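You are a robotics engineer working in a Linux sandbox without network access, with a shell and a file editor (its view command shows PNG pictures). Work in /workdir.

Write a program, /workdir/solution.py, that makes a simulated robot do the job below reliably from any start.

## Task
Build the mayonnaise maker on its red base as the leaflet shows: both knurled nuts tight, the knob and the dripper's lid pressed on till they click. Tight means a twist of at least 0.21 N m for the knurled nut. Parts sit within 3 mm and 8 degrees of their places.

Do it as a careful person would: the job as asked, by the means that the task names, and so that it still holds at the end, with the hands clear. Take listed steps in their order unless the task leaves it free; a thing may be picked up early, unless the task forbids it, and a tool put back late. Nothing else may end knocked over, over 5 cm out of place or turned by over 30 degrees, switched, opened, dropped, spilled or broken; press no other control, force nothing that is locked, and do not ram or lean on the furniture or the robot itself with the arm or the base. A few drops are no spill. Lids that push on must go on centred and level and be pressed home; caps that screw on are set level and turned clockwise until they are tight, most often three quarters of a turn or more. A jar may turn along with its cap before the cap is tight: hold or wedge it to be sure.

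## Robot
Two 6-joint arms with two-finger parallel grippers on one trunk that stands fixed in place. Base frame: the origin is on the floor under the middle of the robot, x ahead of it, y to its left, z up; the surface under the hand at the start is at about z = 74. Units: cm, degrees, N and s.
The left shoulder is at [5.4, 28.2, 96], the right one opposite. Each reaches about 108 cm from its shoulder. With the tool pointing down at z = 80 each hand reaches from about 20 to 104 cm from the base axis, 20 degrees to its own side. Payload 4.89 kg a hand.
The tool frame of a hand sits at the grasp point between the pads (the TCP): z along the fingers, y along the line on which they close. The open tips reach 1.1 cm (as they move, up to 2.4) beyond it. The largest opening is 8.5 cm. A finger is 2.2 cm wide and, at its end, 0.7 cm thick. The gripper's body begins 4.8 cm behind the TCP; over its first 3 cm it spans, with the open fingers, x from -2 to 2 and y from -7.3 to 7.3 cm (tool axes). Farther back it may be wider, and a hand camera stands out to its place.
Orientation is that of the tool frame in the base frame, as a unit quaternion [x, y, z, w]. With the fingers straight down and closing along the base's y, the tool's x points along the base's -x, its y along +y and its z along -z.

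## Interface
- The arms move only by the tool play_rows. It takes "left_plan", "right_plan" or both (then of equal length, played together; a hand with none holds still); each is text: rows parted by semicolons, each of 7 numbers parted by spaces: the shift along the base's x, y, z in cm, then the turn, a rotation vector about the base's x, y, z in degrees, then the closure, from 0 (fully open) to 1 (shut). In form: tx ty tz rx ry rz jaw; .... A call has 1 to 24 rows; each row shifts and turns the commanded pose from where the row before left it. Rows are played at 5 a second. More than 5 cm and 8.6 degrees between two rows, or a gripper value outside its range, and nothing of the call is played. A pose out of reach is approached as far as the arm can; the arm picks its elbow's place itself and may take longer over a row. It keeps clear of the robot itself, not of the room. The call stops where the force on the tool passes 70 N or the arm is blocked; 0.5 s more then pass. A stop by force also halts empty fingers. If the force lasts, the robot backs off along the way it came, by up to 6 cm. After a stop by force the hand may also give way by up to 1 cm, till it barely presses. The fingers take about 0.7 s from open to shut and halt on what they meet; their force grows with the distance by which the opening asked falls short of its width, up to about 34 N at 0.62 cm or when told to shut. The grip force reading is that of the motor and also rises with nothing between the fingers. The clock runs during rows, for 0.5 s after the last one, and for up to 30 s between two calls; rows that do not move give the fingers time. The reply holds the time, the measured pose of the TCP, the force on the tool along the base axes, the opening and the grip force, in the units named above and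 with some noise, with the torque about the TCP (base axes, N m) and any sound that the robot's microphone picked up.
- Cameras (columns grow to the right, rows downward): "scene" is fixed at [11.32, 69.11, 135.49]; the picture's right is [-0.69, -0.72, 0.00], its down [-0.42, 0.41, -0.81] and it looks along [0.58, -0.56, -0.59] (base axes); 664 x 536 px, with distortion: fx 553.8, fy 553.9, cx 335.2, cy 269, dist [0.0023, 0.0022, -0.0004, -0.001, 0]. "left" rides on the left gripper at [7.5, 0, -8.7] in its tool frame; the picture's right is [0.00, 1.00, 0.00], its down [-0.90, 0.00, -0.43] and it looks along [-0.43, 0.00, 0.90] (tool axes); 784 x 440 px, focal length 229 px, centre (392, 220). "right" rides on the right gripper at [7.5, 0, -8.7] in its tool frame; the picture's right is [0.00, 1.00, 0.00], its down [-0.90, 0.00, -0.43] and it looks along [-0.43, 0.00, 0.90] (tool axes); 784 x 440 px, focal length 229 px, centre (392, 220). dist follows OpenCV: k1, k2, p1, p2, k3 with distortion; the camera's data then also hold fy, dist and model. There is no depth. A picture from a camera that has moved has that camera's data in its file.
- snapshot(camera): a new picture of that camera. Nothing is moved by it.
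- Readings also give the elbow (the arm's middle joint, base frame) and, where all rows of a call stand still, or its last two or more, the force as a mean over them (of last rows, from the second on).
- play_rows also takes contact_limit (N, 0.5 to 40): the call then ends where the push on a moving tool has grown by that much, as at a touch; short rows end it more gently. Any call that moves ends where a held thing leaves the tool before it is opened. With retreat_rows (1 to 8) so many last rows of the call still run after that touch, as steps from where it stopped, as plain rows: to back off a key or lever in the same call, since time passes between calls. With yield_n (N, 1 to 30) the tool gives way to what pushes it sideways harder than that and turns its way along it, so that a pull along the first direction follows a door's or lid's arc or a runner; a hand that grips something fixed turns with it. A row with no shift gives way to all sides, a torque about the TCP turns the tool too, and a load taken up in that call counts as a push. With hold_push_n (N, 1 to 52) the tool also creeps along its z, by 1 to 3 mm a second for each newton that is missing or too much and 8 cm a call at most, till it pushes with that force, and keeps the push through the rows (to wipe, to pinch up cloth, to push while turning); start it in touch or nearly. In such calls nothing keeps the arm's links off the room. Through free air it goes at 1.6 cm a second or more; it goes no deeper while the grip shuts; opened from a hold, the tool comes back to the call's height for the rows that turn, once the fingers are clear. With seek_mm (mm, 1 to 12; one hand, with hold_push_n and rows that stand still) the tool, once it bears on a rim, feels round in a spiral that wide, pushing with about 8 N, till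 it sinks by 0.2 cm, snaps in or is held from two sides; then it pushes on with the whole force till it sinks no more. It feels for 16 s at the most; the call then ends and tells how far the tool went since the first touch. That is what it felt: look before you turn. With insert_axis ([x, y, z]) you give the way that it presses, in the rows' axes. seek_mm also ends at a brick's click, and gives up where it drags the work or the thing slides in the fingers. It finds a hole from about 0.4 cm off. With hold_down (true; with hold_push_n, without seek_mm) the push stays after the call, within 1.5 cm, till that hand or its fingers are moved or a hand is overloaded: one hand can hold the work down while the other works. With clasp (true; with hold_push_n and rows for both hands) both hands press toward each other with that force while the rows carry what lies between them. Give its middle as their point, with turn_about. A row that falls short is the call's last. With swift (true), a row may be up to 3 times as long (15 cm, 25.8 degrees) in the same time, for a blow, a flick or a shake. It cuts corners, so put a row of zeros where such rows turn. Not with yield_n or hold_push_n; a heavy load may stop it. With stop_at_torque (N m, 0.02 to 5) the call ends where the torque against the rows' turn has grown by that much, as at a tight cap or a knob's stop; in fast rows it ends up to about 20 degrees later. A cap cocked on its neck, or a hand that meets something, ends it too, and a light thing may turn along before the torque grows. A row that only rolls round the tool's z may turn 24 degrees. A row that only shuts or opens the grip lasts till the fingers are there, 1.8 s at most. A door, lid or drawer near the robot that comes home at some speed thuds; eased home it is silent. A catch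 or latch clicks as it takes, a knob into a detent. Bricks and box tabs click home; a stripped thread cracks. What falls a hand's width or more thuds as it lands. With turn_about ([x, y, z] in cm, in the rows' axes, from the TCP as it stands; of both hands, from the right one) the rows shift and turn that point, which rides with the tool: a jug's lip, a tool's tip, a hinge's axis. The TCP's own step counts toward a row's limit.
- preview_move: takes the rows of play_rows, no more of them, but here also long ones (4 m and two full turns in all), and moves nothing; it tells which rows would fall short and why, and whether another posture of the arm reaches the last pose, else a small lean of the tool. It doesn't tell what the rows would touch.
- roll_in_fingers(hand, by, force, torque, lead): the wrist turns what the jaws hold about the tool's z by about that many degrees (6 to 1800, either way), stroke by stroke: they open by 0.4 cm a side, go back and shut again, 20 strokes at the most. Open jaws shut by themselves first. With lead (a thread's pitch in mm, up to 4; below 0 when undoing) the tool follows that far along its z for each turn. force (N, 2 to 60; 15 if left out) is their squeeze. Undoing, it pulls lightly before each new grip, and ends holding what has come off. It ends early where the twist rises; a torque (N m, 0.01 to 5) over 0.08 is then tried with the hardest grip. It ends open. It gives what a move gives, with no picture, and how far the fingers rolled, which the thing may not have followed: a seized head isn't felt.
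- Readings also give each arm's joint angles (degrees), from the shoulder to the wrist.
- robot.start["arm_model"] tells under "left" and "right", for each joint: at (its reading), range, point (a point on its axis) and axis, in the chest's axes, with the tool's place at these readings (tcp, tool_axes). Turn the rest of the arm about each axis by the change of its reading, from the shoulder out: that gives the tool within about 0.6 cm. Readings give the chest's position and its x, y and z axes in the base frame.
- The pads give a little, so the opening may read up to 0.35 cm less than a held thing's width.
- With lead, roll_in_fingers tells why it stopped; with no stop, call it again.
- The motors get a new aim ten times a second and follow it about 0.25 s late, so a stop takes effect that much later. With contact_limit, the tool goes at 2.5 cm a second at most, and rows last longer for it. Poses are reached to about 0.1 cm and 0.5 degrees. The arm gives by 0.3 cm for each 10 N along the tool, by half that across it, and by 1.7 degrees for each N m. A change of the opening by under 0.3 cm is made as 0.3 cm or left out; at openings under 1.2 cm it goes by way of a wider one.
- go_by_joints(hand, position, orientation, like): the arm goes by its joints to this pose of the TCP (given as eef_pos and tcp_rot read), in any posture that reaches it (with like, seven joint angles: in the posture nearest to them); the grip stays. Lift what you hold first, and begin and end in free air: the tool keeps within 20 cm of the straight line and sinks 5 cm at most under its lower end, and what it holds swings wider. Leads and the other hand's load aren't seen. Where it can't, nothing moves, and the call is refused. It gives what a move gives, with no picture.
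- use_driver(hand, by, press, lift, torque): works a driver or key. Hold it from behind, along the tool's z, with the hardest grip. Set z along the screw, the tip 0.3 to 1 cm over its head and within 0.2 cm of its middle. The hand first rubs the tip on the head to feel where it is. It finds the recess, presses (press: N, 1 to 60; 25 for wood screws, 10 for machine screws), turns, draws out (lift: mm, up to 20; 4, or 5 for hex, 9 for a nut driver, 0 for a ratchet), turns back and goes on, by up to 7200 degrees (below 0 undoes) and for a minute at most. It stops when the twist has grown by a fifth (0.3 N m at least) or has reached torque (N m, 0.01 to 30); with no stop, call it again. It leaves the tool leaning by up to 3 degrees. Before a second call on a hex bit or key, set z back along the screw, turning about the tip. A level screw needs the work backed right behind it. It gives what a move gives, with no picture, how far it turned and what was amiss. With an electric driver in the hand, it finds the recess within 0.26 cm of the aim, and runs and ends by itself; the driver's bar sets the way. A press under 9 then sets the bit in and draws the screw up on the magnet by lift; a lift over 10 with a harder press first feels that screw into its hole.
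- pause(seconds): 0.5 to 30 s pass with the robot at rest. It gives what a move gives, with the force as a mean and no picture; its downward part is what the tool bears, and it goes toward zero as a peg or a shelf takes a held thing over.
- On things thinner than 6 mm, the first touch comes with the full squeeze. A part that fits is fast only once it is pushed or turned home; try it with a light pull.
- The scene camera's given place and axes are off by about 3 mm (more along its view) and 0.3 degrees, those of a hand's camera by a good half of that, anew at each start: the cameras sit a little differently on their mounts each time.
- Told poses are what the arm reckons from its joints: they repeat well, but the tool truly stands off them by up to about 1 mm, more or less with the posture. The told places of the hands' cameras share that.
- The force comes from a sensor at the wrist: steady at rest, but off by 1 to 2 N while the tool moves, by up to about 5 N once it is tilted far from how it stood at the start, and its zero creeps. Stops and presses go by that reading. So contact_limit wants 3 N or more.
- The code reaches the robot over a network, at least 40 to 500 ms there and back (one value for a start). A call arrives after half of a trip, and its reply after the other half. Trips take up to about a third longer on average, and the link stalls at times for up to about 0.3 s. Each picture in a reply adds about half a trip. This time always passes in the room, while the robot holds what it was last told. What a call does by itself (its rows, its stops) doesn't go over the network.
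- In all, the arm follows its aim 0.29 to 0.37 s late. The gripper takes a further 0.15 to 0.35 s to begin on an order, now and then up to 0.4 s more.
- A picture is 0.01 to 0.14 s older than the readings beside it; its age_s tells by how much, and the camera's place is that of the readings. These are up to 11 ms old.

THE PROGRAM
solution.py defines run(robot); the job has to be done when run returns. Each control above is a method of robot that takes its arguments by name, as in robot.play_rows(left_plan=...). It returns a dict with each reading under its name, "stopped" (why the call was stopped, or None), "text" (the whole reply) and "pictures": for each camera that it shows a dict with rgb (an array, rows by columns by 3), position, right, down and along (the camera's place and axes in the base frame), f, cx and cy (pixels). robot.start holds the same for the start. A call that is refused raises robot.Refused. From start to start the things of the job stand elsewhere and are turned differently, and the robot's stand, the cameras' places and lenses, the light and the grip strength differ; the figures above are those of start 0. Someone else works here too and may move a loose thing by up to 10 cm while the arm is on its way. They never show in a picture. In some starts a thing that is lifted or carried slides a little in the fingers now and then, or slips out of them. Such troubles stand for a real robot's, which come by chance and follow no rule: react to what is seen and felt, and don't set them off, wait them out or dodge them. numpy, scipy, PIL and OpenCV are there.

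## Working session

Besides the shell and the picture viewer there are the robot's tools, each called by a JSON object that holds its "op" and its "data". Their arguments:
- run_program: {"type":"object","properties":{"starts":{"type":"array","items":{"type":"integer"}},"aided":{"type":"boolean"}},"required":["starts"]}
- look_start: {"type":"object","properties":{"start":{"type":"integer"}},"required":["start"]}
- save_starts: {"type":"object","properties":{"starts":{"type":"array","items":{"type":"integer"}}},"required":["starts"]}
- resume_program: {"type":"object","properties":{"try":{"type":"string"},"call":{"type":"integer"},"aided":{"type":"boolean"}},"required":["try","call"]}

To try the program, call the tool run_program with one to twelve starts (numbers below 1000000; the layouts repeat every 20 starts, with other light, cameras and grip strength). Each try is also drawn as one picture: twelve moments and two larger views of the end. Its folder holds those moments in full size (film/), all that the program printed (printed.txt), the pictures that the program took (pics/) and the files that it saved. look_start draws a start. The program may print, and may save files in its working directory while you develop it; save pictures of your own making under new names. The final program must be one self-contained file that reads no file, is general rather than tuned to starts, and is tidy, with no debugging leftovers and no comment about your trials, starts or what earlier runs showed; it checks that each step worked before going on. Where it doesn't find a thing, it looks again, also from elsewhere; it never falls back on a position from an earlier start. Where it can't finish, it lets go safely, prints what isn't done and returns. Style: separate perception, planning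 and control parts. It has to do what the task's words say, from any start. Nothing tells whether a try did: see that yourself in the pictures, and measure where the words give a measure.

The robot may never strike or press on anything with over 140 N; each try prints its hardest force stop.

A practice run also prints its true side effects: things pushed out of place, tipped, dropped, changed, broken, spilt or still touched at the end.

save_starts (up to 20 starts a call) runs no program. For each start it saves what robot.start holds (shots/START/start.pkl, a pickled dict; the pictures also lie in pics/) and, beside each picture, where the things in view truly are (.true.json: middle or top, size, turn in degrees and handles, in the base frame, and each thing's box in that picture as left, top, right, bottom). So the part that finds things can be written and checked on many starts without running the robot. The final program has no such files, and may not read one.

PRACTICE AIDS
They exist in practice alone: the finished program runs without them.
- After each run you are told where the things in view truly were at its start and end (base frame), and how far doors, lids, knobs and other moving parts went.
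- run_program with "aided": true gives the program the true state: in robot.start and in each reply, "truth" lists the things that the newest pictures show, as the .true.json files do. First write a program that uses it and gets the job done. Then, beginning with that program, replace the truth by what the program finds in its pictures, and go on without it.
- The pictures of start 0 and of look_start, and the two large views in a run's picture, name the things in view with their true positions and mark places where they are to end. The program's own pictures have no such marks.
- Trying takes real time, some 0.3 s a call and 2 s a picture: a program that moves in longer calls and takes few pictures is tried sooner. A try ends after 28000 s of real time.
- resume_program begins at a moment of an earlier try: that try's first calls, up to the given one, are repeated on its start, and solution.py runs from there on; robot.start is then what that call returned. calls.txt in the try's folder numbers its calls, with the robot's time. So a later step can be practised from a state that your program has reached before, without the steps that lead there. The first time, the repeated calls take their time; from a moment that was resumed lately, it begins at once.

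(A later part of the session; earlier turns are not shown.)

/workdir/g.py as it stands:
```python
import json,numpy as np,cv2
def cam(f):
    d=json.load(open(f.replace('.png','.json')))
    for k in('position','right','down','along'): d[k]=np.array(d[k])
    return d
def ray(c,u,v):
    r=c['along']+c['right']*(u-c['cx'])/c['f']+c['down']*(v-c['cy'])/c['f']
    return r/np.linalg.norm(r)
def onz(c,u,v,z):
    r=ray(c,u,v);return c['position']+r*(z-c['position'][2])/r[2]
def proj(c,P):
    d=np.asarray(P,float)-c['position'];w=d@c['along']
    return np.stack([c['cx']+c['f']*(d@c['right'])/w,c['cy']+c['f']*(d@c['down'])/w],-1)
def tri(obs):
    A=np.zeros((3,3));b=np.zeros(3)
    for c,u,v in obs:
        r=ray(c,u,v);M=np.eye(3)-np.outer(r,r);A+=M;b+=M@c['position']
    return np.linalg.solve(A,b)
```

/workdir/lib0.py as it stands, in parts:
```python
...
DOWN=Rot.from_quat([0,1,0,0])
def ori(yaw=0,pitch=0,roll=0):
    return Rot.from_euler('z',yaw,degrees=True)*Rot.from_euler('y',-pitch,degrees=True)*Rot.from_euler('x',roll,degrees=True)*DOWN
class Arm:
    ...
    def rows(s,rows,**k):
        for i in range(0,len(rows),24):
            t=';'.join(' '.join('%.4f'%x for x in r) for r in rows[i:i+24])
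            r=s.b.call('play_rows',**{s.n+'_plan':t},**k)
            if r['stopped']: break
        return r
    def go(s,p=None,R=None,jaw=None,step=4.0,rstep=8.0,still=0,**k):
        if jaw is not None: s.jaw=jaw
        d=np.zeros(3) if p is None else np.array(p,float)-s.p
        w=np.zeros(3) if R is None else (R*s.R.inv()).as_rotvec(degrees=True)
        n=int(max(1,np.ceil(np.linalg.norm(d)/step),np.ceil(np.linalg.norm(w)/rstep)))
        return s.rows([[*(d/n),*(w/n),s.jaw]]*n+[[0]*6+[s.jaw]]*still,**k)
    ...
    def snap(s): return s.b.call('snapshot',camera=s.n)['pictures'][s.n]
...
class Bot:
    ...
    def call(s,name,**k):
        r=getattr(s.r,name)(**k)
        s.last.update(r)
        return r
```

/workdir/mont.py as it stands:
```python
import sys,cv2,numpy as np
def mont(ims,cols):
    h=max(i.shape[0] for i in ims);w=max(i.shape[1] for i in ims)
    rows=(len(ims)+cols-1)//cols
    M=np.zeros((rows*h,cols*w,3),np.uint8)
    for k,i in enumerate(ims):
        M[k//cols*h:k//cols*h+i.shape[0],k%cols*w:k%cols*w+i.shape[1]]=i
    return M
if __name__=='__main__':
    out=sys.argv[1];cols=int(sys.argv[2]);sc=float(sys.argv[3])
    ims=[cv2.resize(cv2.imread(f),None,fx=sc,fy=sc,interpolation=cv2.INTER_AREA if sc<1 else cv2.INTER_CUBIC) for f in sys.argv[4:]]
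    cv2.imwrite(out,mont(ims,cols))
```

```bash
cd /workdir; ls runs/004_start0/pics/*.png | xargs -n1 basename | tr '\n' ' '; cat > crop.py <<'E'
import sys,cv2,numpy as np,glob
from mont import mont
# crop.py out cols scale x0 y0 x1 y1 gain files
out=sys.argv[1];cols=int(sys.argv[2]);sc=float(sys.argv[3]);x0,y0,x1,y1=map(int,sys.argv[4:8]);g=float(sys.argv[8])
ims=[]
for f in sys.argv[9:]:
    im=cv2.imread(f)[y0:y1,x0:x1]
    im=cv2.resize(im,None,fx=sc,fy=sc,interpolation=cv2.INTER_CUBIC)
    im=np.clip(im*g,0,255).astype(np.uint8)
    cv2.putText(im,f.split('/')[-1][:-4],(4,16),0,.55,(0,255,255),1)
    ims.append(im)
cv2.imwrite(out,mont(ims,cols))
E
L=($(ls runs/004_start0/pics/*left.png)); R=($(ls runs/004_start0/pics/*right.png)); python3 crop.py v/a.png 3 1.5 192 60 592 380 1.3 ${L[@]:2:3} ${L[@]:7:1} ${L[@]:10:3} ${L[@]:15:2};  python3 crop.py v/b.png 3 2.5 272 130 512 340 1.4 ${R[@]:2:2} ${R[@]:5:2} ${R[@]:11:1} ${R[@]:13:1} ${R[@]:16:3}
```

```text
000_left.png 000_right.png 000_scene.png 002_left.png 004_left.png 007_left.png 009_left.png 012_left.png 014_left.png 017_left.png 019_left.png 022_left.png 024_left.png 026_left.png 029_left.png 031_left.png 034_left.png 036_left.png 038_left.png 041_left.png 043_left.png 045_left.png 048_left.png 050_left.png 053_right.png 055_right.png 057_right.png 060_right.png 062_right.png 064_right.png 067_right.png 069_right.png 071_right.png 074_right.png 076_right.png 078_right.png 081_right.png 083_right.png 085_right.png 088_right.png 090_right.png 
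```

View /workdir/v/a.png

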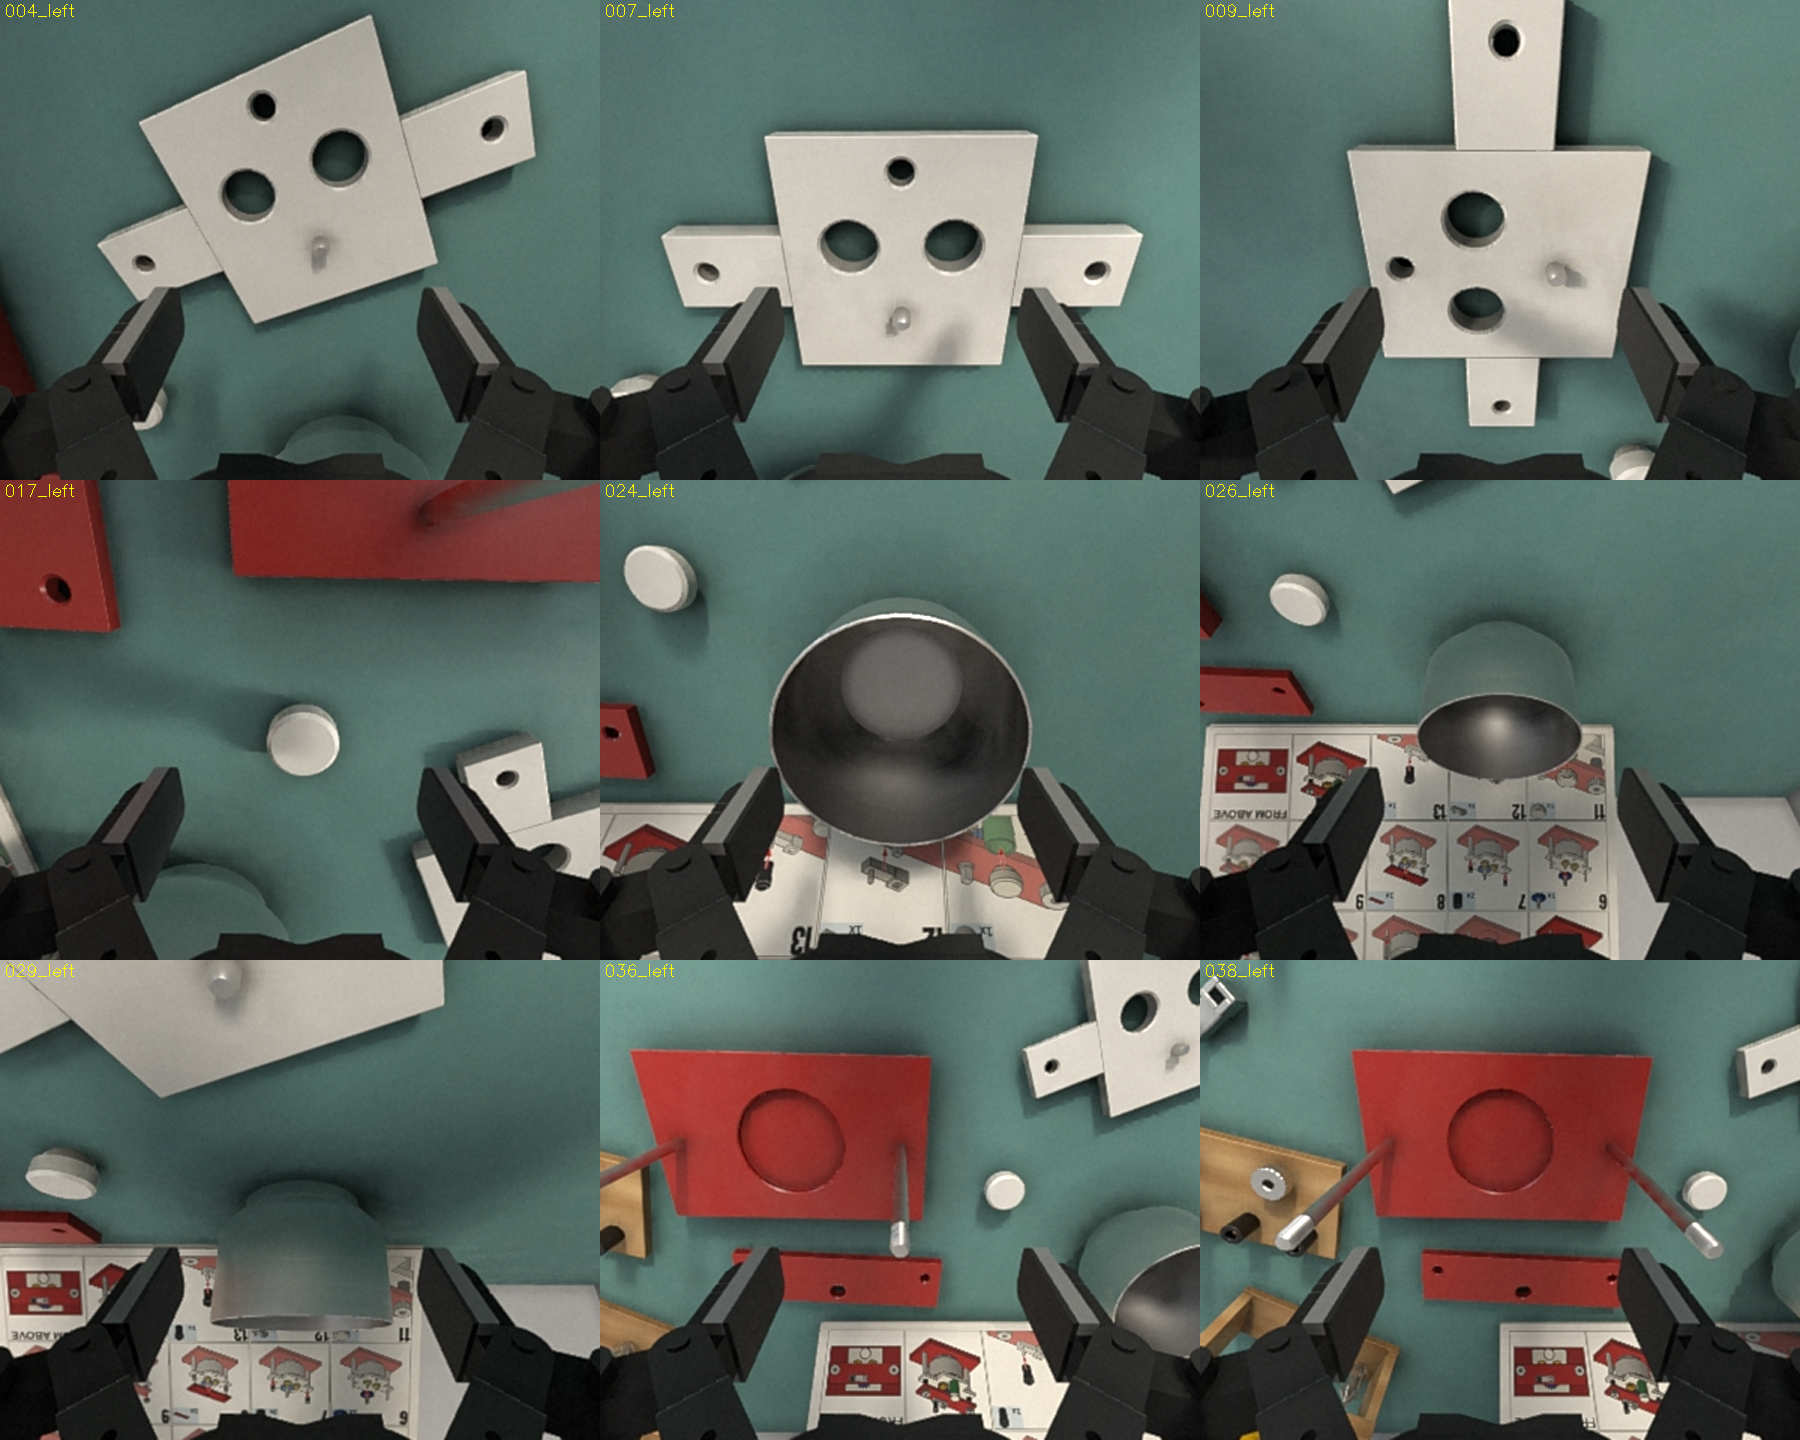

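View /workdir/v/b.png

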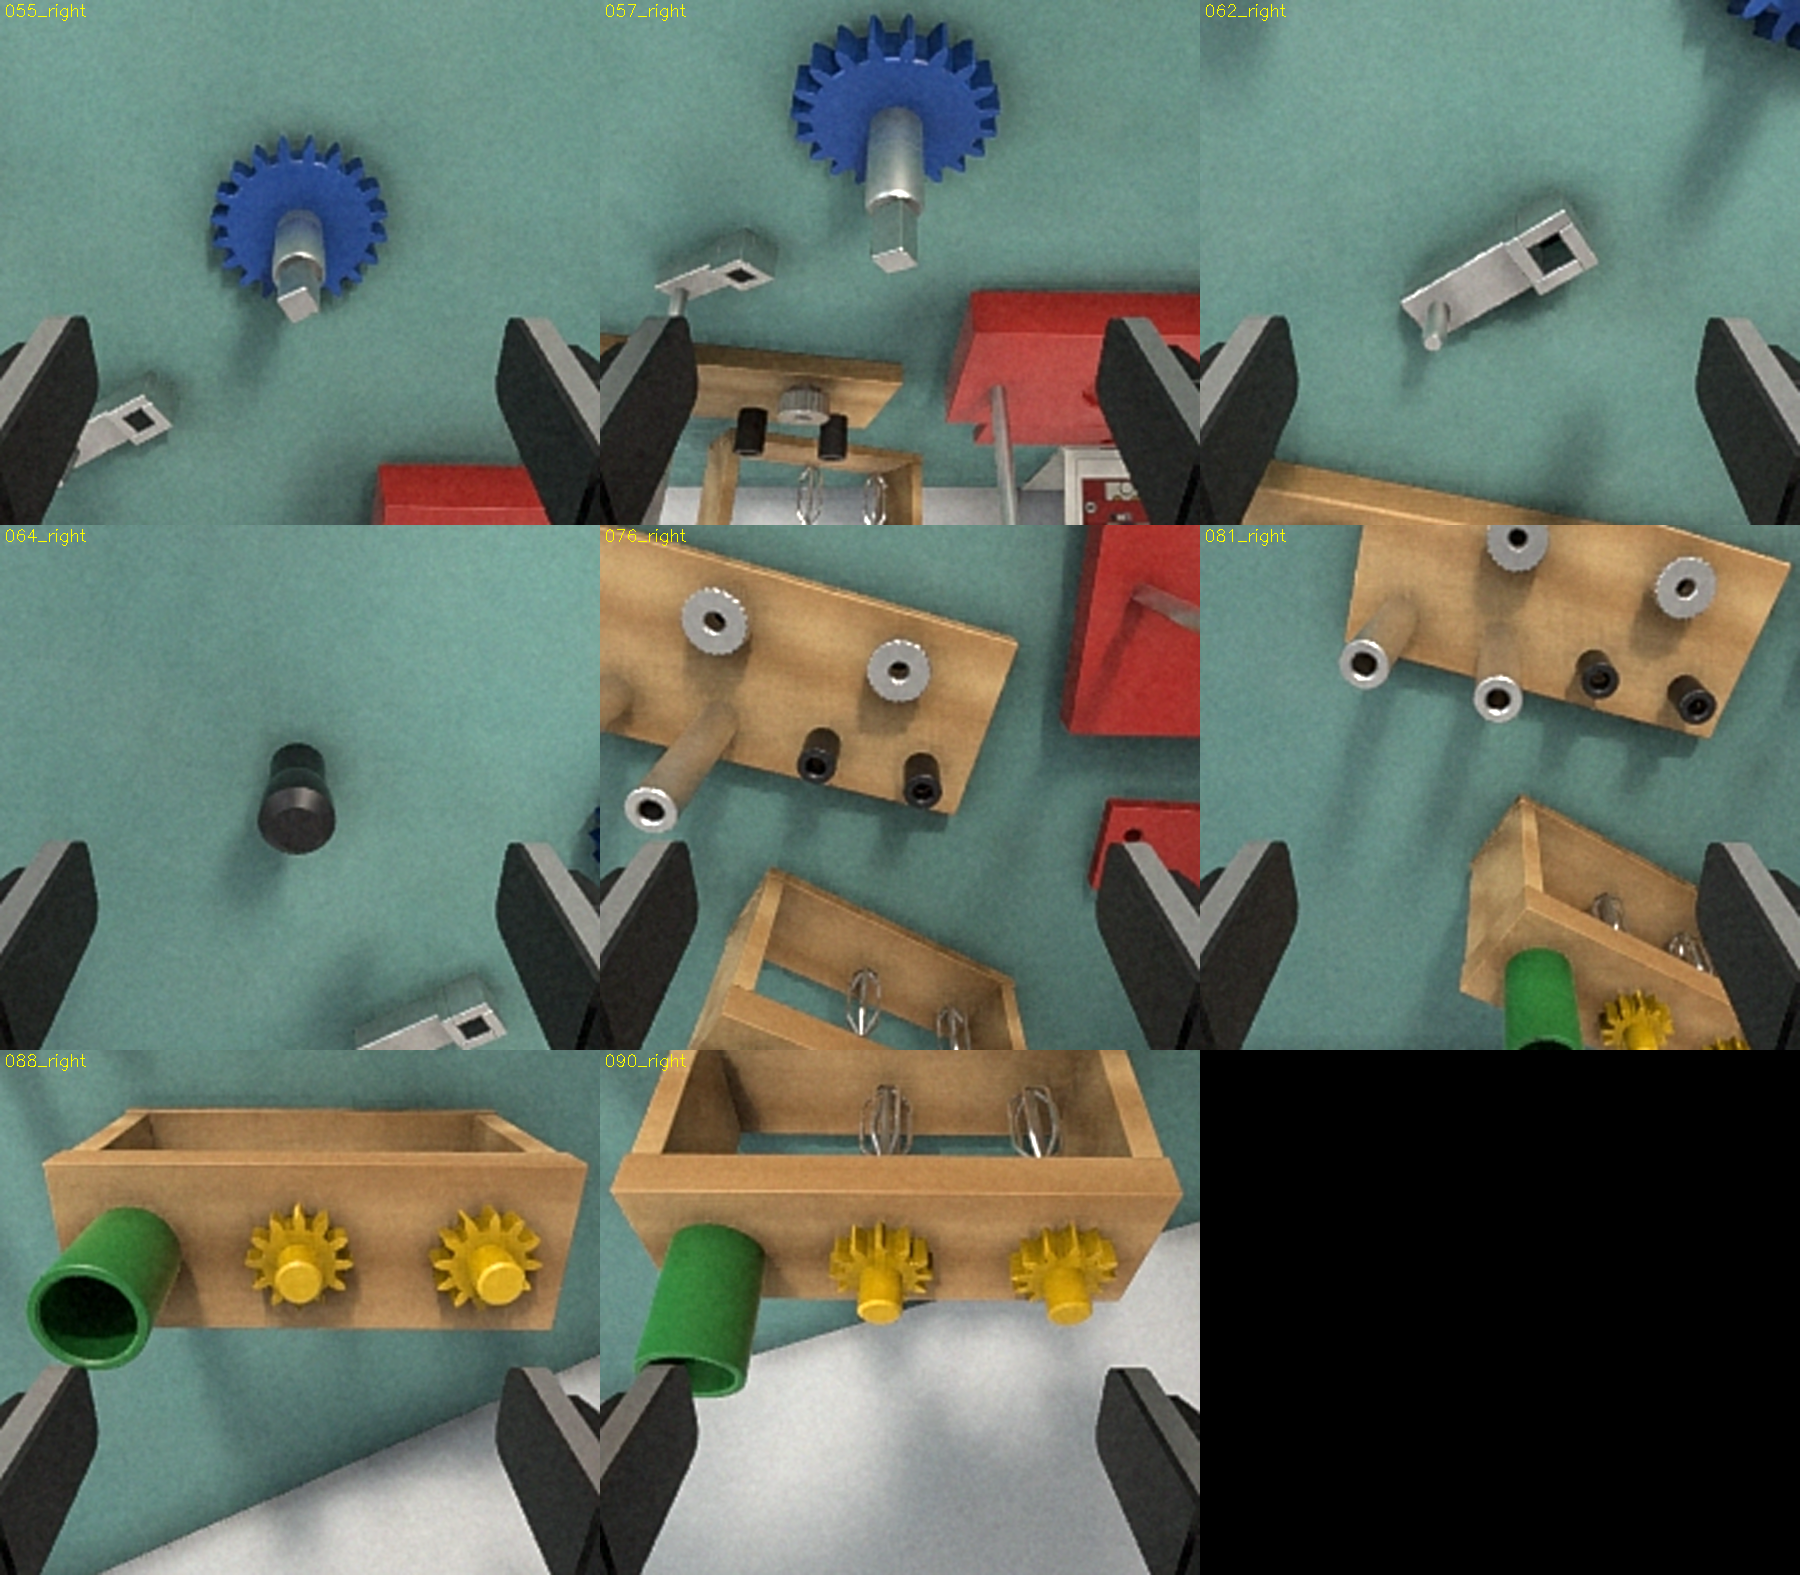

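```bash
cd /workdir; cat >> g.py <<'E'
def rect(f,ctr,yaw,z,half,res,grid=1.0,gain=1.3):
    c=cam(f);im=cv2.imread(f)
    hx,hy=half
    u=np.arange(-hx,hx,res);v=np.arange(hy,-hy,-res)
    U,V=np.meshgrid(u,v);a=np.radians(yaw)
    P=np.stack([ctr[0]+U*np.cos(a)-V*np.sin(a),ctr[1]+U*np.sin(a)+V*np.cos(a),0*U+z],-1)
    q=proj(c,P).astype(np.float32)-0.5
    o=cv2.remap(im,q[...,0],q[...,1],cv2.INTER_CUBIC)
    o=np.clip(o*gain,0,255).astype(np.uint8)
    if grid:
        for x in np.arange(-np.floor(hx/grid)*grid,hx,grid):
            for y in np.arange(-np.floor(hy/grid)*grid,hy,grid):
                cv2.drawMarker(o,(int(round((x+hx)/res)),int(round((hy-y)/res))),(255,0,255) if (abs(x)>1e-6 and abs(y)>1e-6) else (0,255,255),cv2.MARKER_CROSS,5,1)
    return o
E
python3 -c "
from g import *
from mont import mont
d='runs/004_start0/pics/'
a=rect(d+'007_left.png',(55.6,37.9),-68,75.2,(11,7),1/70)
b=rect(d+'043_left.png',(78.8,13),-93,75.0,(11,3.5),1/70)
cv2.imwrite('v/a.png',np.vstack([a,b]))
print(a.shape,b.shape)
"; python3 -c "
import cv2;print(cv2.imread('/workdir/runs/004_start0/film.png').shape)"
```

```text
(980, 1540, 3) (490, 1540, 3)
(1000, 1280, 3)
```

View /workdir/v/a.png

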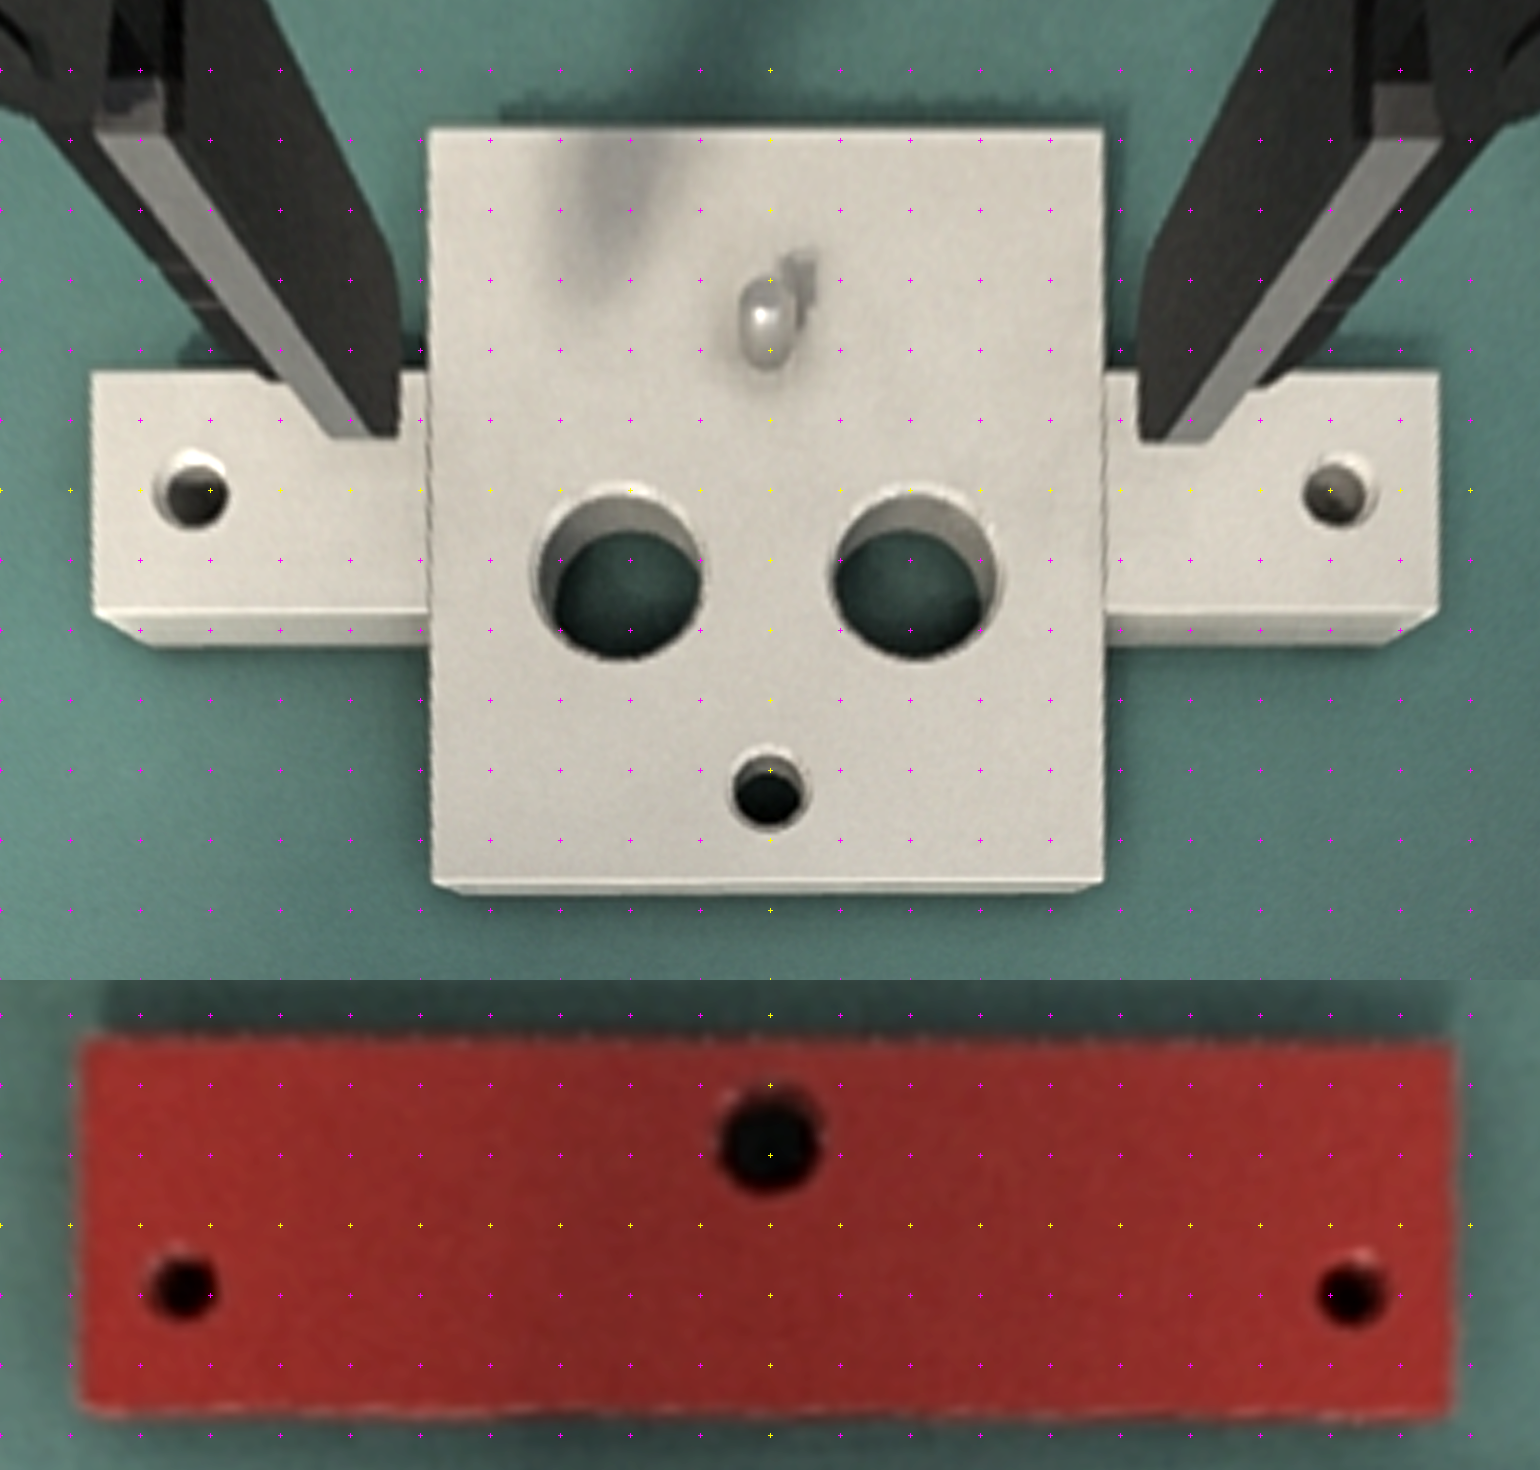

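View /workdir/runs/004_start0/film.png

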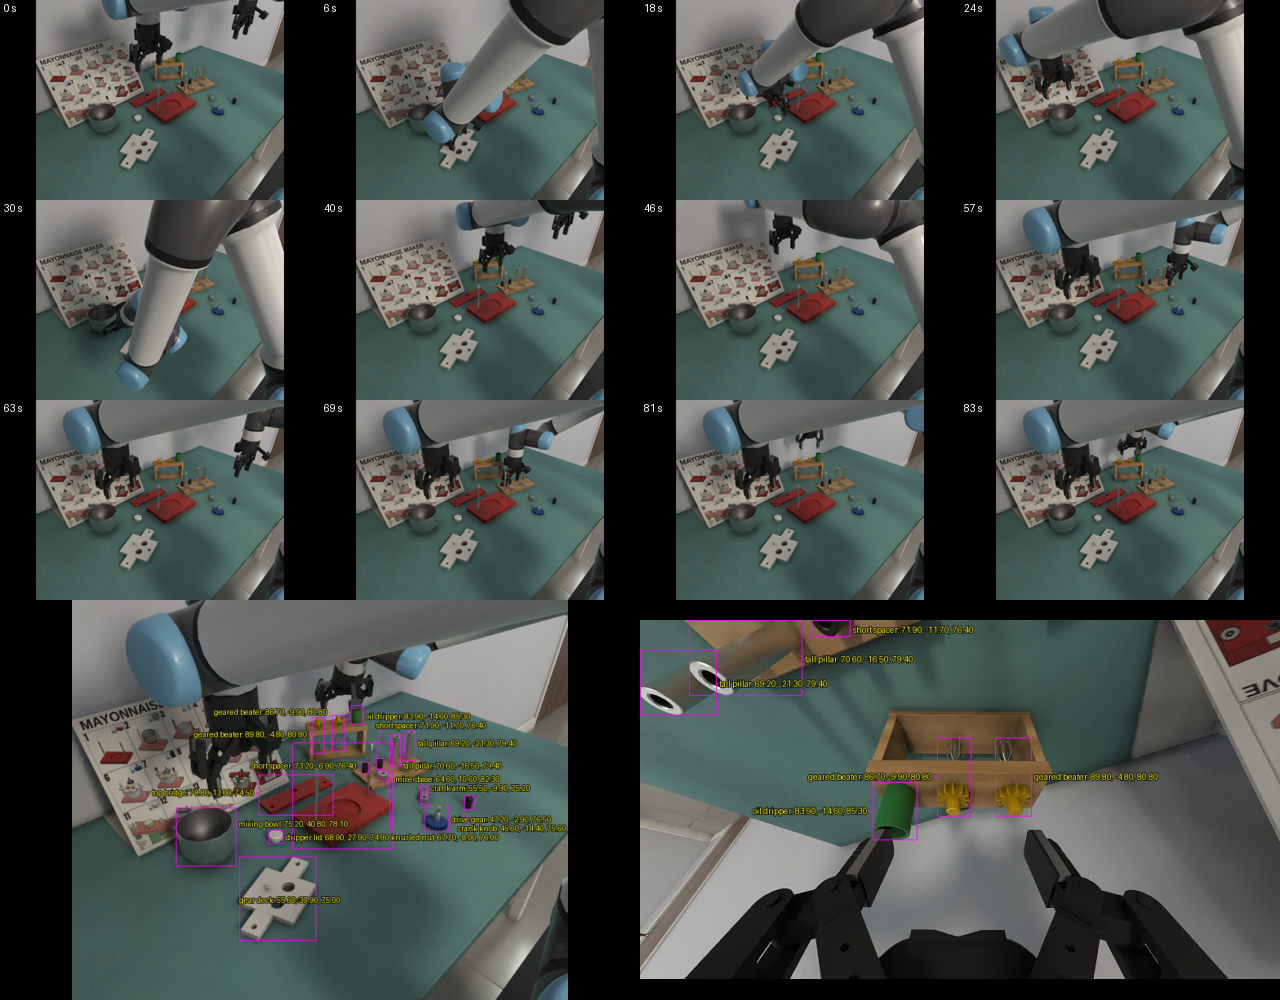

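```bash
cd /workdir; cat lib0.py > solution.py; cat >> solution.py <<'E'
def run(robot):
    b=Bot(robot);L=b.L;R=b.R
    np.set_printoptions(suppress=True,linewidth=200)
    def s(t): print(t,L.p,np.round((L.R*DOWN.inv()).as_rotvec(degrees=True),2),L.f,L.w,b.last['left_finger_force'],b.last['t'],b.last['stopped'])
    L.go([42,25,90],ori(),still=2);s('go')
    for i in range(4): L.rows([[0]*7]);s('zero')
    for i in range(2): b.call('pause',seconds=1);s('pause')
    for i in range(6): L.rows([[0.03,0,0,0,0,0,0]]);s('x.03')
    for i in range(4): L.rows([[0,0.1,0,0,0,0,0]]);s('y.1')
    for i in range(4): L.rows([[0,0,0,0,0.2,0,0]]);s('ry.2')
    for i in range(4): L.rows([[0,0,0,0,-0.2,0,0]]);s('ry-.2')
    for i in range(5): L.rows([[0,0,-.3,0,0,0,0]]);s('z-.3')
    for i in range(4): L.rows([[0,0,-1,0,0,0,0]]);s('z-1')
    for i in range(4): L.rows([[0,0,1,0,0,0,0]]*3+[[0]*7]*3);s('z+3')
    for i in range(4): L.rows([[0,0,-1,0,0,0,0]]*3,contact_limit=5);s('z-3 cl')
    for i in range(4): L.rows([[4*(-1)**i,0,0,0,0,0,0]]*2+[[0]*7]*3);s('x8')
    L.go([42,25,80],ori(),still=2);s('go')
    for j in (0,.2,.4,.6,.7,.8,.9,1):
        L.jaw=j;L.rows([[0]*6+[j]]);s('jaw %.1f'%j);L.snap()
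        L.go([42,25,77.2],still=1)
        r=L.rows([[0,0,-.15,0,0,0,j]]*20,contact_limit=4);s('  touch')
        b.call('pause',seconds=.5);s('  rest')
        L.go([42,25,80],still=1);s('  up')
    print(r['text'])
E
```

```text
(no output)
```

{"op": "run_program", "data": {"starts": [0]}}

```text
start 0: the program ran to its end; ended at 118 s after 95 calls; force stops 0; side effects: none; picture: runs/005_start0/film.png
truly, at the start (base frame, cm): mixer base middle [64.6, 10.6, 82.3], turned -91.0 degrees; mixing bowl middle [75.2, 40.8, 78.1], turned -82.0 degrees; gear deck middle [55.6, 37.9, 75.0], turned -68.0 degrees; geared beater middle [89.8, -4.8, 80.8], turned -121.0 degrees; geared beater middle [86.7, -9.9, 80.8], turned -121.0 degrees; drive gear middle [47.2, -2.9, 76.5], turned -61.0 degrees; top bridge middle [78.8, 13.0, 74.5], turned -93.0 degrees; crank arm middle [55.5, -9.9, 75.2], turned -56.0 degrees; oil dripper middle [83.9, -14.6, 85.3], turned -121.0 degrees; tall pillar middle [70.6, -16.5, 79.4], turned -105.0 degrees; short spacer middle [73.2, -6.9, 76.4], turned -105.0 degrees; tall pillar middle [69.2, -21.3, 79.4], turned -105.0 degrees; short spacer middle [71.9, -11.7, 76.4], turned -105.0 degrees; crank knob middle [45.6, -14.4, 75.6], turned -66.0 degrees; dripper lid middle [68.9, 27.9, 74.9], turned -78.0 degrees; knurled nut middle [67.7, -8.0, 76.0], turned -105.0 degrees
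truly, at the end (base frame, cm): mixer base middle [64.6, 10.6, 82.3], turned -91.0 degrees; mixing bowl middle [75.2, 40.8, 78.1], turned -82.0 degrees; gear deck middle [55.6, 37.9, 75.0], turned -68.0 degrees; geared beater middle [89.8, -4.8, 80.8], turned -121.0 degrees; geared beater middle [86.7, -9.9, 80.8], turned -121.0 degrees; drive gear middle [47.2, -2.9, 76.5], turned -61.0 degrees; top bridge middle [78.8, 13.0, 74.5], turned -93.0 degrees; crank arm middle [55.5, -9.9, 75.2], turned -56.0 degrees; oil dripper middle [83.9, -14.6, 85.3], turned -121.0 degrees; tall pillar middle [70.6, -16.5, 79.4], turned -105.0 degrees; short spacer middle [73.2, -6.9, 76.4], turned -105.0 degrees; tall pillar middle [69.2, -21.3, 79.4], turned -105.0 degrees; short spacer middle [71.9, -11.7, 76.4], turned -105.0 degrees; crank knob middle [45.6, -14.4, 75.6], turned -66.0 degrees; dripper lid middle [68.9, 27.9, 74.9], turned -78.0 degrees; knurled nut middle [67.7, -8.0, 76.0], turned -105.0 degrees
.  ] [0.2 0.6 2. ] 2.52 0.0 96.2 None
  up [42.07 25.01 79.97] [ 0.   -0.23  0.  ] [ 0.5 -0.8  1. ] 2.52 0.0 97.4 None
jaw 0.8 [42.06 25.   79.97] [ 0.   -0.23  0.  ] [ 0.3 -0.6  0.8] 1.73 0.0 98.7 None
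  touch [41.99 25.02 76.4 ] [ 0.   -0.11  0.  ] [ 0.4 -0.7  0.8] 1.73 0.0 102.2 stopped in row 8 (left hand): the force on the tool changed by as much as was asked; the commanded pose now lies on the row's line, as far along as the tool got
  rest [41.99 25.02 76.4 ] [ 0.   -0.23  0.  ] [ 0.2 -0.6  0.2] 1.73 0.0 103.3 None
  up [42.   25.01 80.04] [ 0.   -0.23  0.  ] [-0.3  0.1 -0.4] 1.73 0.1 104.5 None
jaw 0.9 [42.   25.01 80.04] [ 0.   -0.23  0.  ] [-0.2  0.  -0.3] 0.89 0.0 105.8 None
  touch [41.97 24.98 76.41] [ 0.   -0.23  0.  ] [-0.1 -1.   1.6] 0.89 0.0 109.2 stopped in row 8 (left hand): the force on the tool changed by as much as was asked; the commanded pose now lies on the row's line, as far along as the tool got
  rest [41.96 24.97 76.41] [ 0.   -0.23  0.  ] [ 0.  -1.2  1.1] 0.89 0.0 110.2 None
  up [41.99 25.02 80.02] [-0.11 -0.23  0.  ] [-0.1  0.4 -0.2] 0.89 0.1 111.4 None
jaw 1.0 [41.99 25.02 80.03] [ 0.   -0.23  0.  ] [-0.2  0.3 -0.2] 0.0 28.1 112.7 None
  touch [42.   24.99 76.37] [ 0.   -0.23  0.  ] [-0.4 -0.7  1.2] 0.0 27.4 116.1 stopped in row 8 (left hand): the force on the tool changed by as much as was asked; the commanded pose now lies on the row's line, as far along as the tool got
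  rest [42.   24.99 76.37] [ 0.   -0.23  0.  ] [-0.2 -0.7  1.1] 0.0 27.2 117.1 None
  up [42.04 25.01 80.03] [-0.11 -0.23  0.  ] [0.2 0.5 0.2] 0.0 27.5 118.3 None
t: 116.1
left_eef_pos: [42.0, 24.99, 76.37]
left_tcp_rot: [0.0, 1.0, 0.0, 0.002]
left_contact_force: [-0.4, -0.7, 1.2]
left_wrist_torque: [0.1, -0.06, 0.01]
left_width: 0.0
left_finger_force: 27.4
left_joint angles: [5.6, 16.8, 0.0, 140.5, 157.5, 90.0, 5.6]
left_elbow: [18.1, 40.1, 136.69]
right_eef_pos: [54.88, -24.33, 104.24]
right_tcp_rot: [0.0, 1.0, 0.0, 0.0]
right_contact_force: [-0.2, 0.5, 0.2]
right_wrist_torque: [-0.04, -0.03, 0.01]
right_width: 8.52
right_finger_force: 0.1
right_joint angles: [4.9, 3.1, 0.0, 101.7, 104.8, 90.0, 4.9]
right_elbow: [8.18, -41.1, 138.4]
left joints allow a turn about the tool's z of: [180.0, -170.0]
chest position: [-0.01, -0.01, 95.99]
chest axes: [[1.0, 0.0, 0.0], [0.0, 1.0, 0.0], [0.0, 0.0, 1.0]]
stopped in row 8 (left hand): the force on the tool changed by as much as was asked; the commanded pose now lies on the row's line, as far along as the tool got
```

```bash
cd /workdir; head -90 $(ls -d runs/* | tail -1)/printed.txt; grep -n "89.25" -B3 -A3 runs/004_start0/printed.txt | cut -c1-100 | head -0; sed -n 68,74p runs/004_start0/calls.txt
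```

```text
go [41.99 24.92 90.03] [0. 0. 0.] [ 0.4 -0.1  1. ] 8.52 0.1 2.4 None
zero [42.   24.93 90.03] [0. 0. 0.] [ 0.5 -0.1  1. ] 8.52 0.0 3.3 None
zero [42.   24.93 90.03] [0. 0. 0.] [ 0.3 -0.3  1.2] 8.52 0.0 4.2 None
zero [42.   24.93 90.03] [0. 0. 0.] [ 0.2 -0.4  1.3] 8.52 0.2 5.2 None
zero [42.   24.93 90.03] [0. 0. 0.] [ 0.2 -0.2  1. ] 8.52 0.1 6.2 None
pause [42.   24.93 90.03] [0. 0. 0.] [ 0.3 -0.4  0.9] 8.52 0.0 7.7 None
pause [42.   24.93 90.03] [0. 0. 0.] [ 0.2 -0.3  0.9] 8.52 0.1 9.3 None
x.03 [42.   24.93 90.03] [0. 0. 0.] [ 0.3 -0.3  0.9] 8.52 0.0 10.4 None
x.03 [42.08 25.   90.05] [0. 0. 0.] [ 0.3 -0.4  0.9] 8.52 0.0 11.4 None
x.03 [42.08 25.   90.05] [0. 0. 0.] [ 0.4 -0.2  0.6] 8.52 0.2 12.3 None
x.03 [42.08 25.   90.05] [0. 0. 0.] [ 0.4 -0.4  0.8] 8.52 0.0 13.3 None
x.03 [42.15 24.93 90.04] [0.11 0.   0.  ] [0.2 0.2 1.1] 8.52 0.0 14.2 None
x.03 [42.21 24.99 90.03] [0. 0. 0.] [0.2 0.4 0.7] 8.52 0.0 15.2 None
y.1 [42.15 25.06 90.05] [0. 0. 0.] [0.5 0.  0.9] 8.52 0.0 16.1 None
y.1 [42.22 25.16 90.01] [0. 0. 0.] [0.6 0.  1.2] 8.52 0.0 17.1 None
y.1 [42.22 25.29 90.03] [0. 0. 0.] [-0.2 -0.1  1.1] 8.52 0.0 18.0 None
y.1 [42.21 25.4  90.05] [0. 0. 0.] [ 0.2 -0.6  1.1] 8.52 0.0 19.0 None
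ry.2 [42.22 25.38 90.04] [0. 0. 0.] [ 0.2 -0.2  0.9] 8.52 0.1 19.9 None
ry.2 [42.22 25.38 90.04] [0. 0. 0.] [ 0.  -0.4  0.8] 8.52 0.1 20.9 None
ry.2 [42.24 25.38 90.06] [0.   0.69 0.  ] [-0.6 -0.5  0.1] 8.52 0.1 21.8 None
ry.2 [42.23 25.38 90.05] [0.   0.69 0.  ] [-0.5 -0.6  0. ] 8.52 0.1 22.8 None
ry-.2 [42.23 25.38 90.05] [0.   0.69 0.  ] [-0.2 -0.7  0.4] 8.52 0.1 23.7 None
ry-.2 [42.23 25.38 90.05] [0.   0.69 0.  ] [-0.2 -0.4  0.3] 8.52 0.1 24.7 None
ry-.2 [42.2  25.38 90.04] [0.   0.23 0.  ] [ 0.  -0.2  0.8] 8.52 0.0 25.6 None
ry-.2 [42.2  25.38 90.04] [0.   0.23 0.  ] [ 0.  -0.2  0.9] 8.52 0.0 26.6 None
z-.3 [42.19 25.38 89.71] [0.   0.34 0.  ] [-0.1  0.3  1. ] 8.52 0.0 27.5 None
z-.3 [42.21 25.38 89.4 ] [0.   0.23 0.  ] [ 0.1 -0.1  1.1] 8.52 0.1 28.6 None
z-.3 [42.19 25.38 89.09] [0.   0.34 0.  ] [-0.4  0.2  0.8] 8.52 0.0 29.5 None
z-.3 [42.18 25.39 88.79] [0.   0.23 0.  ] [-0.2 -0.5  0.6] 8.52 0.1 30.4 None
z-.3 [42.2  25.39 88.5 ] [0.   0.23 0.  ] [0.2 0.9 1.4] 8.52 0.1 31.4 None
z-1 [42.19 25.39 87.51] [0.   0.34 0.  ] [-0.3 -0.5  0.4] 8.52 0.1 32.3 None
z-1 [42.18 25.4  86.52] [0.   0.34 0.  ] [0.3 0.  0.7] 8.52 0.0 33.3 None
z-1 [42.17 25.37 85.49] [0.   0.34 0.  ] [ 0.8 -0.7  0.6] 8.52 0.1 34.2 None
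z-1 [42.17 25.36 84.53] [0.   0.34 0.  ] [-0.1 -0.4  0.2] 8.52 0.1 35.2 None
z+3 [42.16 25.38 87.47] [0.   0.11 0.  ] [ 0.2 -0.8  0.8] 8.52 0.1 37.1 None
z+3 [42.17 25.37 90.47] [0.   0.11 0.  ] [ 0.2 -0.4  0.1] 8.52 0.1 39.1 None
z+3 [42.16 25.38 93.49] [0.   0.11 0.  ] [ 0.1 -0.7  0.3] 8.52 0.0 41.0 None
z+3 [42.16 25.4  96.49] [0.   0.11 0.  ] [-0.5 -0.4  0.4] 8.52 0.1 43.0 None
z-3 cl [42.15 25.39 93.5 ] [0.   0.11 0.  ] [-0.1 -0.3  0.7] 8.52 0.2 44.9 None
z-3 cl [42.21 25.36 90.49] [0.   0.11 0.  ] [-0.2 -1.   1.2] 8.52 0.0 46.9 None
z-3 cl [42.19 25.37 87.5 ] [0.   0.11 0.  ] [0.1 0.1 1.7] 8.52 0.0 48.8 None
z-3 cl [42.23 25.37 84.5 ] [0.   0.11 0.  ] [0.7 0.3 1.1] 8.52 0.0 50.8 None
x8 [50.15 25.38 84.53] [0.   0.11 0.  ] [0.2 0.  0.3] 8.52 0.1 52.5 None
x8 [42.18 25.37 84.46] [0.   0.11 0.  ] [ 0.5 -0.7  0.9] 8.52 0.0 54.2 None
x8 [50.15 25.33 84.47] [0.   0.11 0.  ] [-0.6 -0.6  0.8] 8.52 0.0 56.0 None
x8 [42.16 25.35 84.51] [0.   0.11 0.  ] [ 0.4 -0.1  0.7] 8.52 0.1 57.7 None
go [42.   25.06 80.04] [0.   0.11 0.  ] [-0.4 -0.7  1.2] 8.52 0.0 59.3 None
jaw 0.0 [41.99 25.06 80.05] [0.   0.11 0.  ] [-0.7 -0.3  1. ] 8.52 0.0 60.2 None
  touch [42.07 24.99 75.05] [0.11 0.11 0.  ] [ 0.5 -0.2  1.2] 8.52 0.0 65.3 stopped in row 16 (left hand): the force on the tool changed by as much as was asked; the commanded pose now lies on the row's line, as far along as the tool got
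  rest [42.07 25.   75.05] [0.   0.11 0.  ] [ 0.8 -0.4  1.1] 8.52 0.5 66.4 None
  up [41.9  25.01 80.02] [ 0.   -0.11  0.  ] [0.5 0.2 0.7] 8.52 0.0 67.7 None
jaw 0.2 [41.91 25.   80.03] [ 0.   -0.11  0.  ] [0.4 0.3 0.6] 6.84 0.1 69.1 None
  touch [42.04 24.97 75.65] [ 0.   -0.11  0.  ] [ 0.2 -1.1  1.3] 6.84 0.1 73.4 stopped in row 13 (left hand): the force on the tool changed by as much as was asked; the commanded pose now lies on the row's line, as far along as the tool got
  rest [42.04 24.97 75.65] [ 0.   -0.11  0.  ] [ 0.  -0.8  1.1] 6.84 0.2 74.5 None
  up [42.   24.96 80.  ] [ 0.   -0.11  0.  ] [0.4 0.3 0.7] 6.84 0.1 75.8 None
jaw 0.4 [42.   24.96 80.01] [ 0.   -0.11  0.  ] [0.4 0.  0.7] 5.12 0.0 77.3 None
  touch [41.98 25.   76.04] [ 0.   -0.11  0.  ] [ 0.5 -0.8  1.6] 5.12 0.0 81.1 stopped in row 10 (left hand): the force on the tool changed by as much as was asked; the commanded pose now lies on the row's line, as far along as the tool got
  rest [41.98 25.   76.04] [ 0.   -0.11  0.  ] [ 0.2 -0.6  1.4] 5.12 0.0 82.2 None
  up [41.98 25.01 80.03] [ 0.   -0.11  0.  ] [ 0.3 -0.3  0.7] 5.12 0.0 83.3 None
jaw 0.6 [41.97 25.01 80.03] [ 0.   -0.11  0.  ] [ 0.6 -0.3  0.8] 3.44 0.2 84.6 None
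  touch [42.03 24.99 76.28] [ 0.   -0.11  0.  ] [ 0.  -0.5  0.8] 3.44 0.2 88.2 stopped in row 9 (left hand): the force on the tool changed by as much as was asked; the commanded pose now lies on the row's line, as far along as the tool got
  rest [42.03 24.99 76.28] [ 0.   -0.11  0.  ] [-0.1 -0.1  0.9] 3.44 0.1 89.2 None
  up [42.06 24.99 80.03] [ 0.   -0.23  0.  ] [0.2 0.3 0.5] 3.44 0.1 90.4 None
jaw 0.7 [41.96 25.02 80.01] [ 0.   -0.23  0.  ] [-0.2  0.3  0.6] 2.52 0.0 91.7 None
  touch [42.04 24.98 76.38] [ 0.   -0.11  0.  ] [0.3 0.5 1.8] 2.52 0.1 95.2 stopped in row 8 (left hand): the force on the tool changed by as much as was asked; the commanded pose now lies on the row's line, as far along as the tool got
  rest [42.04 24.98 76.38] [ 0.   -0.23  0.  ] [0.2 0.6 2. ] 2.52 0.0 96.2 None
  up [42.07 25.01 79.97] [ 0.   -0.23  0.  ] [ 0.5 -0.8  1. ] 2.52 0.0 97.4 None
jaw 0.8 [42.06 25.   79.97] [ 0.   -0.23  0.  ] [ 0.3 -0.6  0.8] 1.73 0.0 98.7 None
  touch [41.99 25.02 76.4 ] [ 0.   -0.11  0.  ] [ 0.4 -0.7  0.8] 1.73 0.0 102.2 stopped in row 8 (left hand): the force on the tool changed by as much as was asked; the commanded pose now lies on the row's line, as far along as the tool got
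  rest [41.99 25.02 76.4 ] [ 0.   -0.23  0.  ] [ 0.2 -0.6  0.2] 1.73 0.0 103.3 None
  up [42.   25.01 80.04] [ 0.   -0.23  0.  ] [-0.3  0.1 -0.4] 1.73 0.1 104.5 None
jaw 0.9 [42.   25.01 80.04] [ 0.   -0.23  0.  ] [-0.2  0.  -0.3] 0.89 0.0 105.8 None
  touch [41.97 24.98 76.41] [ 0.   -0.23  0.  ] [-0.1 -1.   1.6] 0.89 0.0 109.2 stopped in row 8 (left hand): the force on the tool changed by as much as was asked; the commanded pose now lies on the row's line, as far along as the tool got
  rest [41.96 24.97 76.41] [ 0.   -0.23  0.  ] [ 0.  -1.2  1.1] 0.89 0.0 110.2 None
  up [41.99 25.02 80.02] [-0.11 -0.23  0.  ] [-0.1  0.4 -0.2] 0.89 0.1 111.4 None
jaw 1.0 [41.99 25.02 80.03] [ 0.   -0.23  0.  ] [-0.2  0.3 -0.2] 0.0 28.1 112.7 None
  touch [42.   24.99 76.37] [ 0.   -0.23  0.  ] [-0.4 -0.7  1.2] 0.0 27.4 116.1 stopped in row 8 (left hand): the force on the tool changed by as much as was asked; the commanded pose now lies on the row's line, as far along as the tool got
  rest [42.   24.99 76.37] [ 0.   -0.23  0.  ] [-0.2 -0.7  1.1] 0.0 27.2 117.1 None
  up [42.04 25.01 80.03] [-0.11 -0.23  0.  ] [0.2 0.5 0.2] 0.0 27.5 118.3 None
t: 116.1
left_eef_pos: [42.0, 24.99, 76.37]
left_tcp_rot: [0.0, 1.0, 0.0, 0.002]
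left_contact_force: [-0.4, -0.7, 1.2]
left_wrist_torque: [0.1, -0.06, 0.01]
left_width: 0.0
left_finger_force: 27.4
left_joint angles: [5.6, 16.8, 0.0, 140.5, 157.5, 90.0, 5.6]
left_elbow: [18.1, 40.1, 136.69]
right_eef_pos: [54.88, -24.33, 104.24]
right_tcp_rot: [0.0, 1.0, 0.0, 0.0]
68 74.9 s snapshot
69 77.3 s play_rows
70 77.3 s snapshot
71 78.9 s play_rows
72 79.0 s snapshot
73 80.6 s play_rows
74 80.7 s snapshot
```

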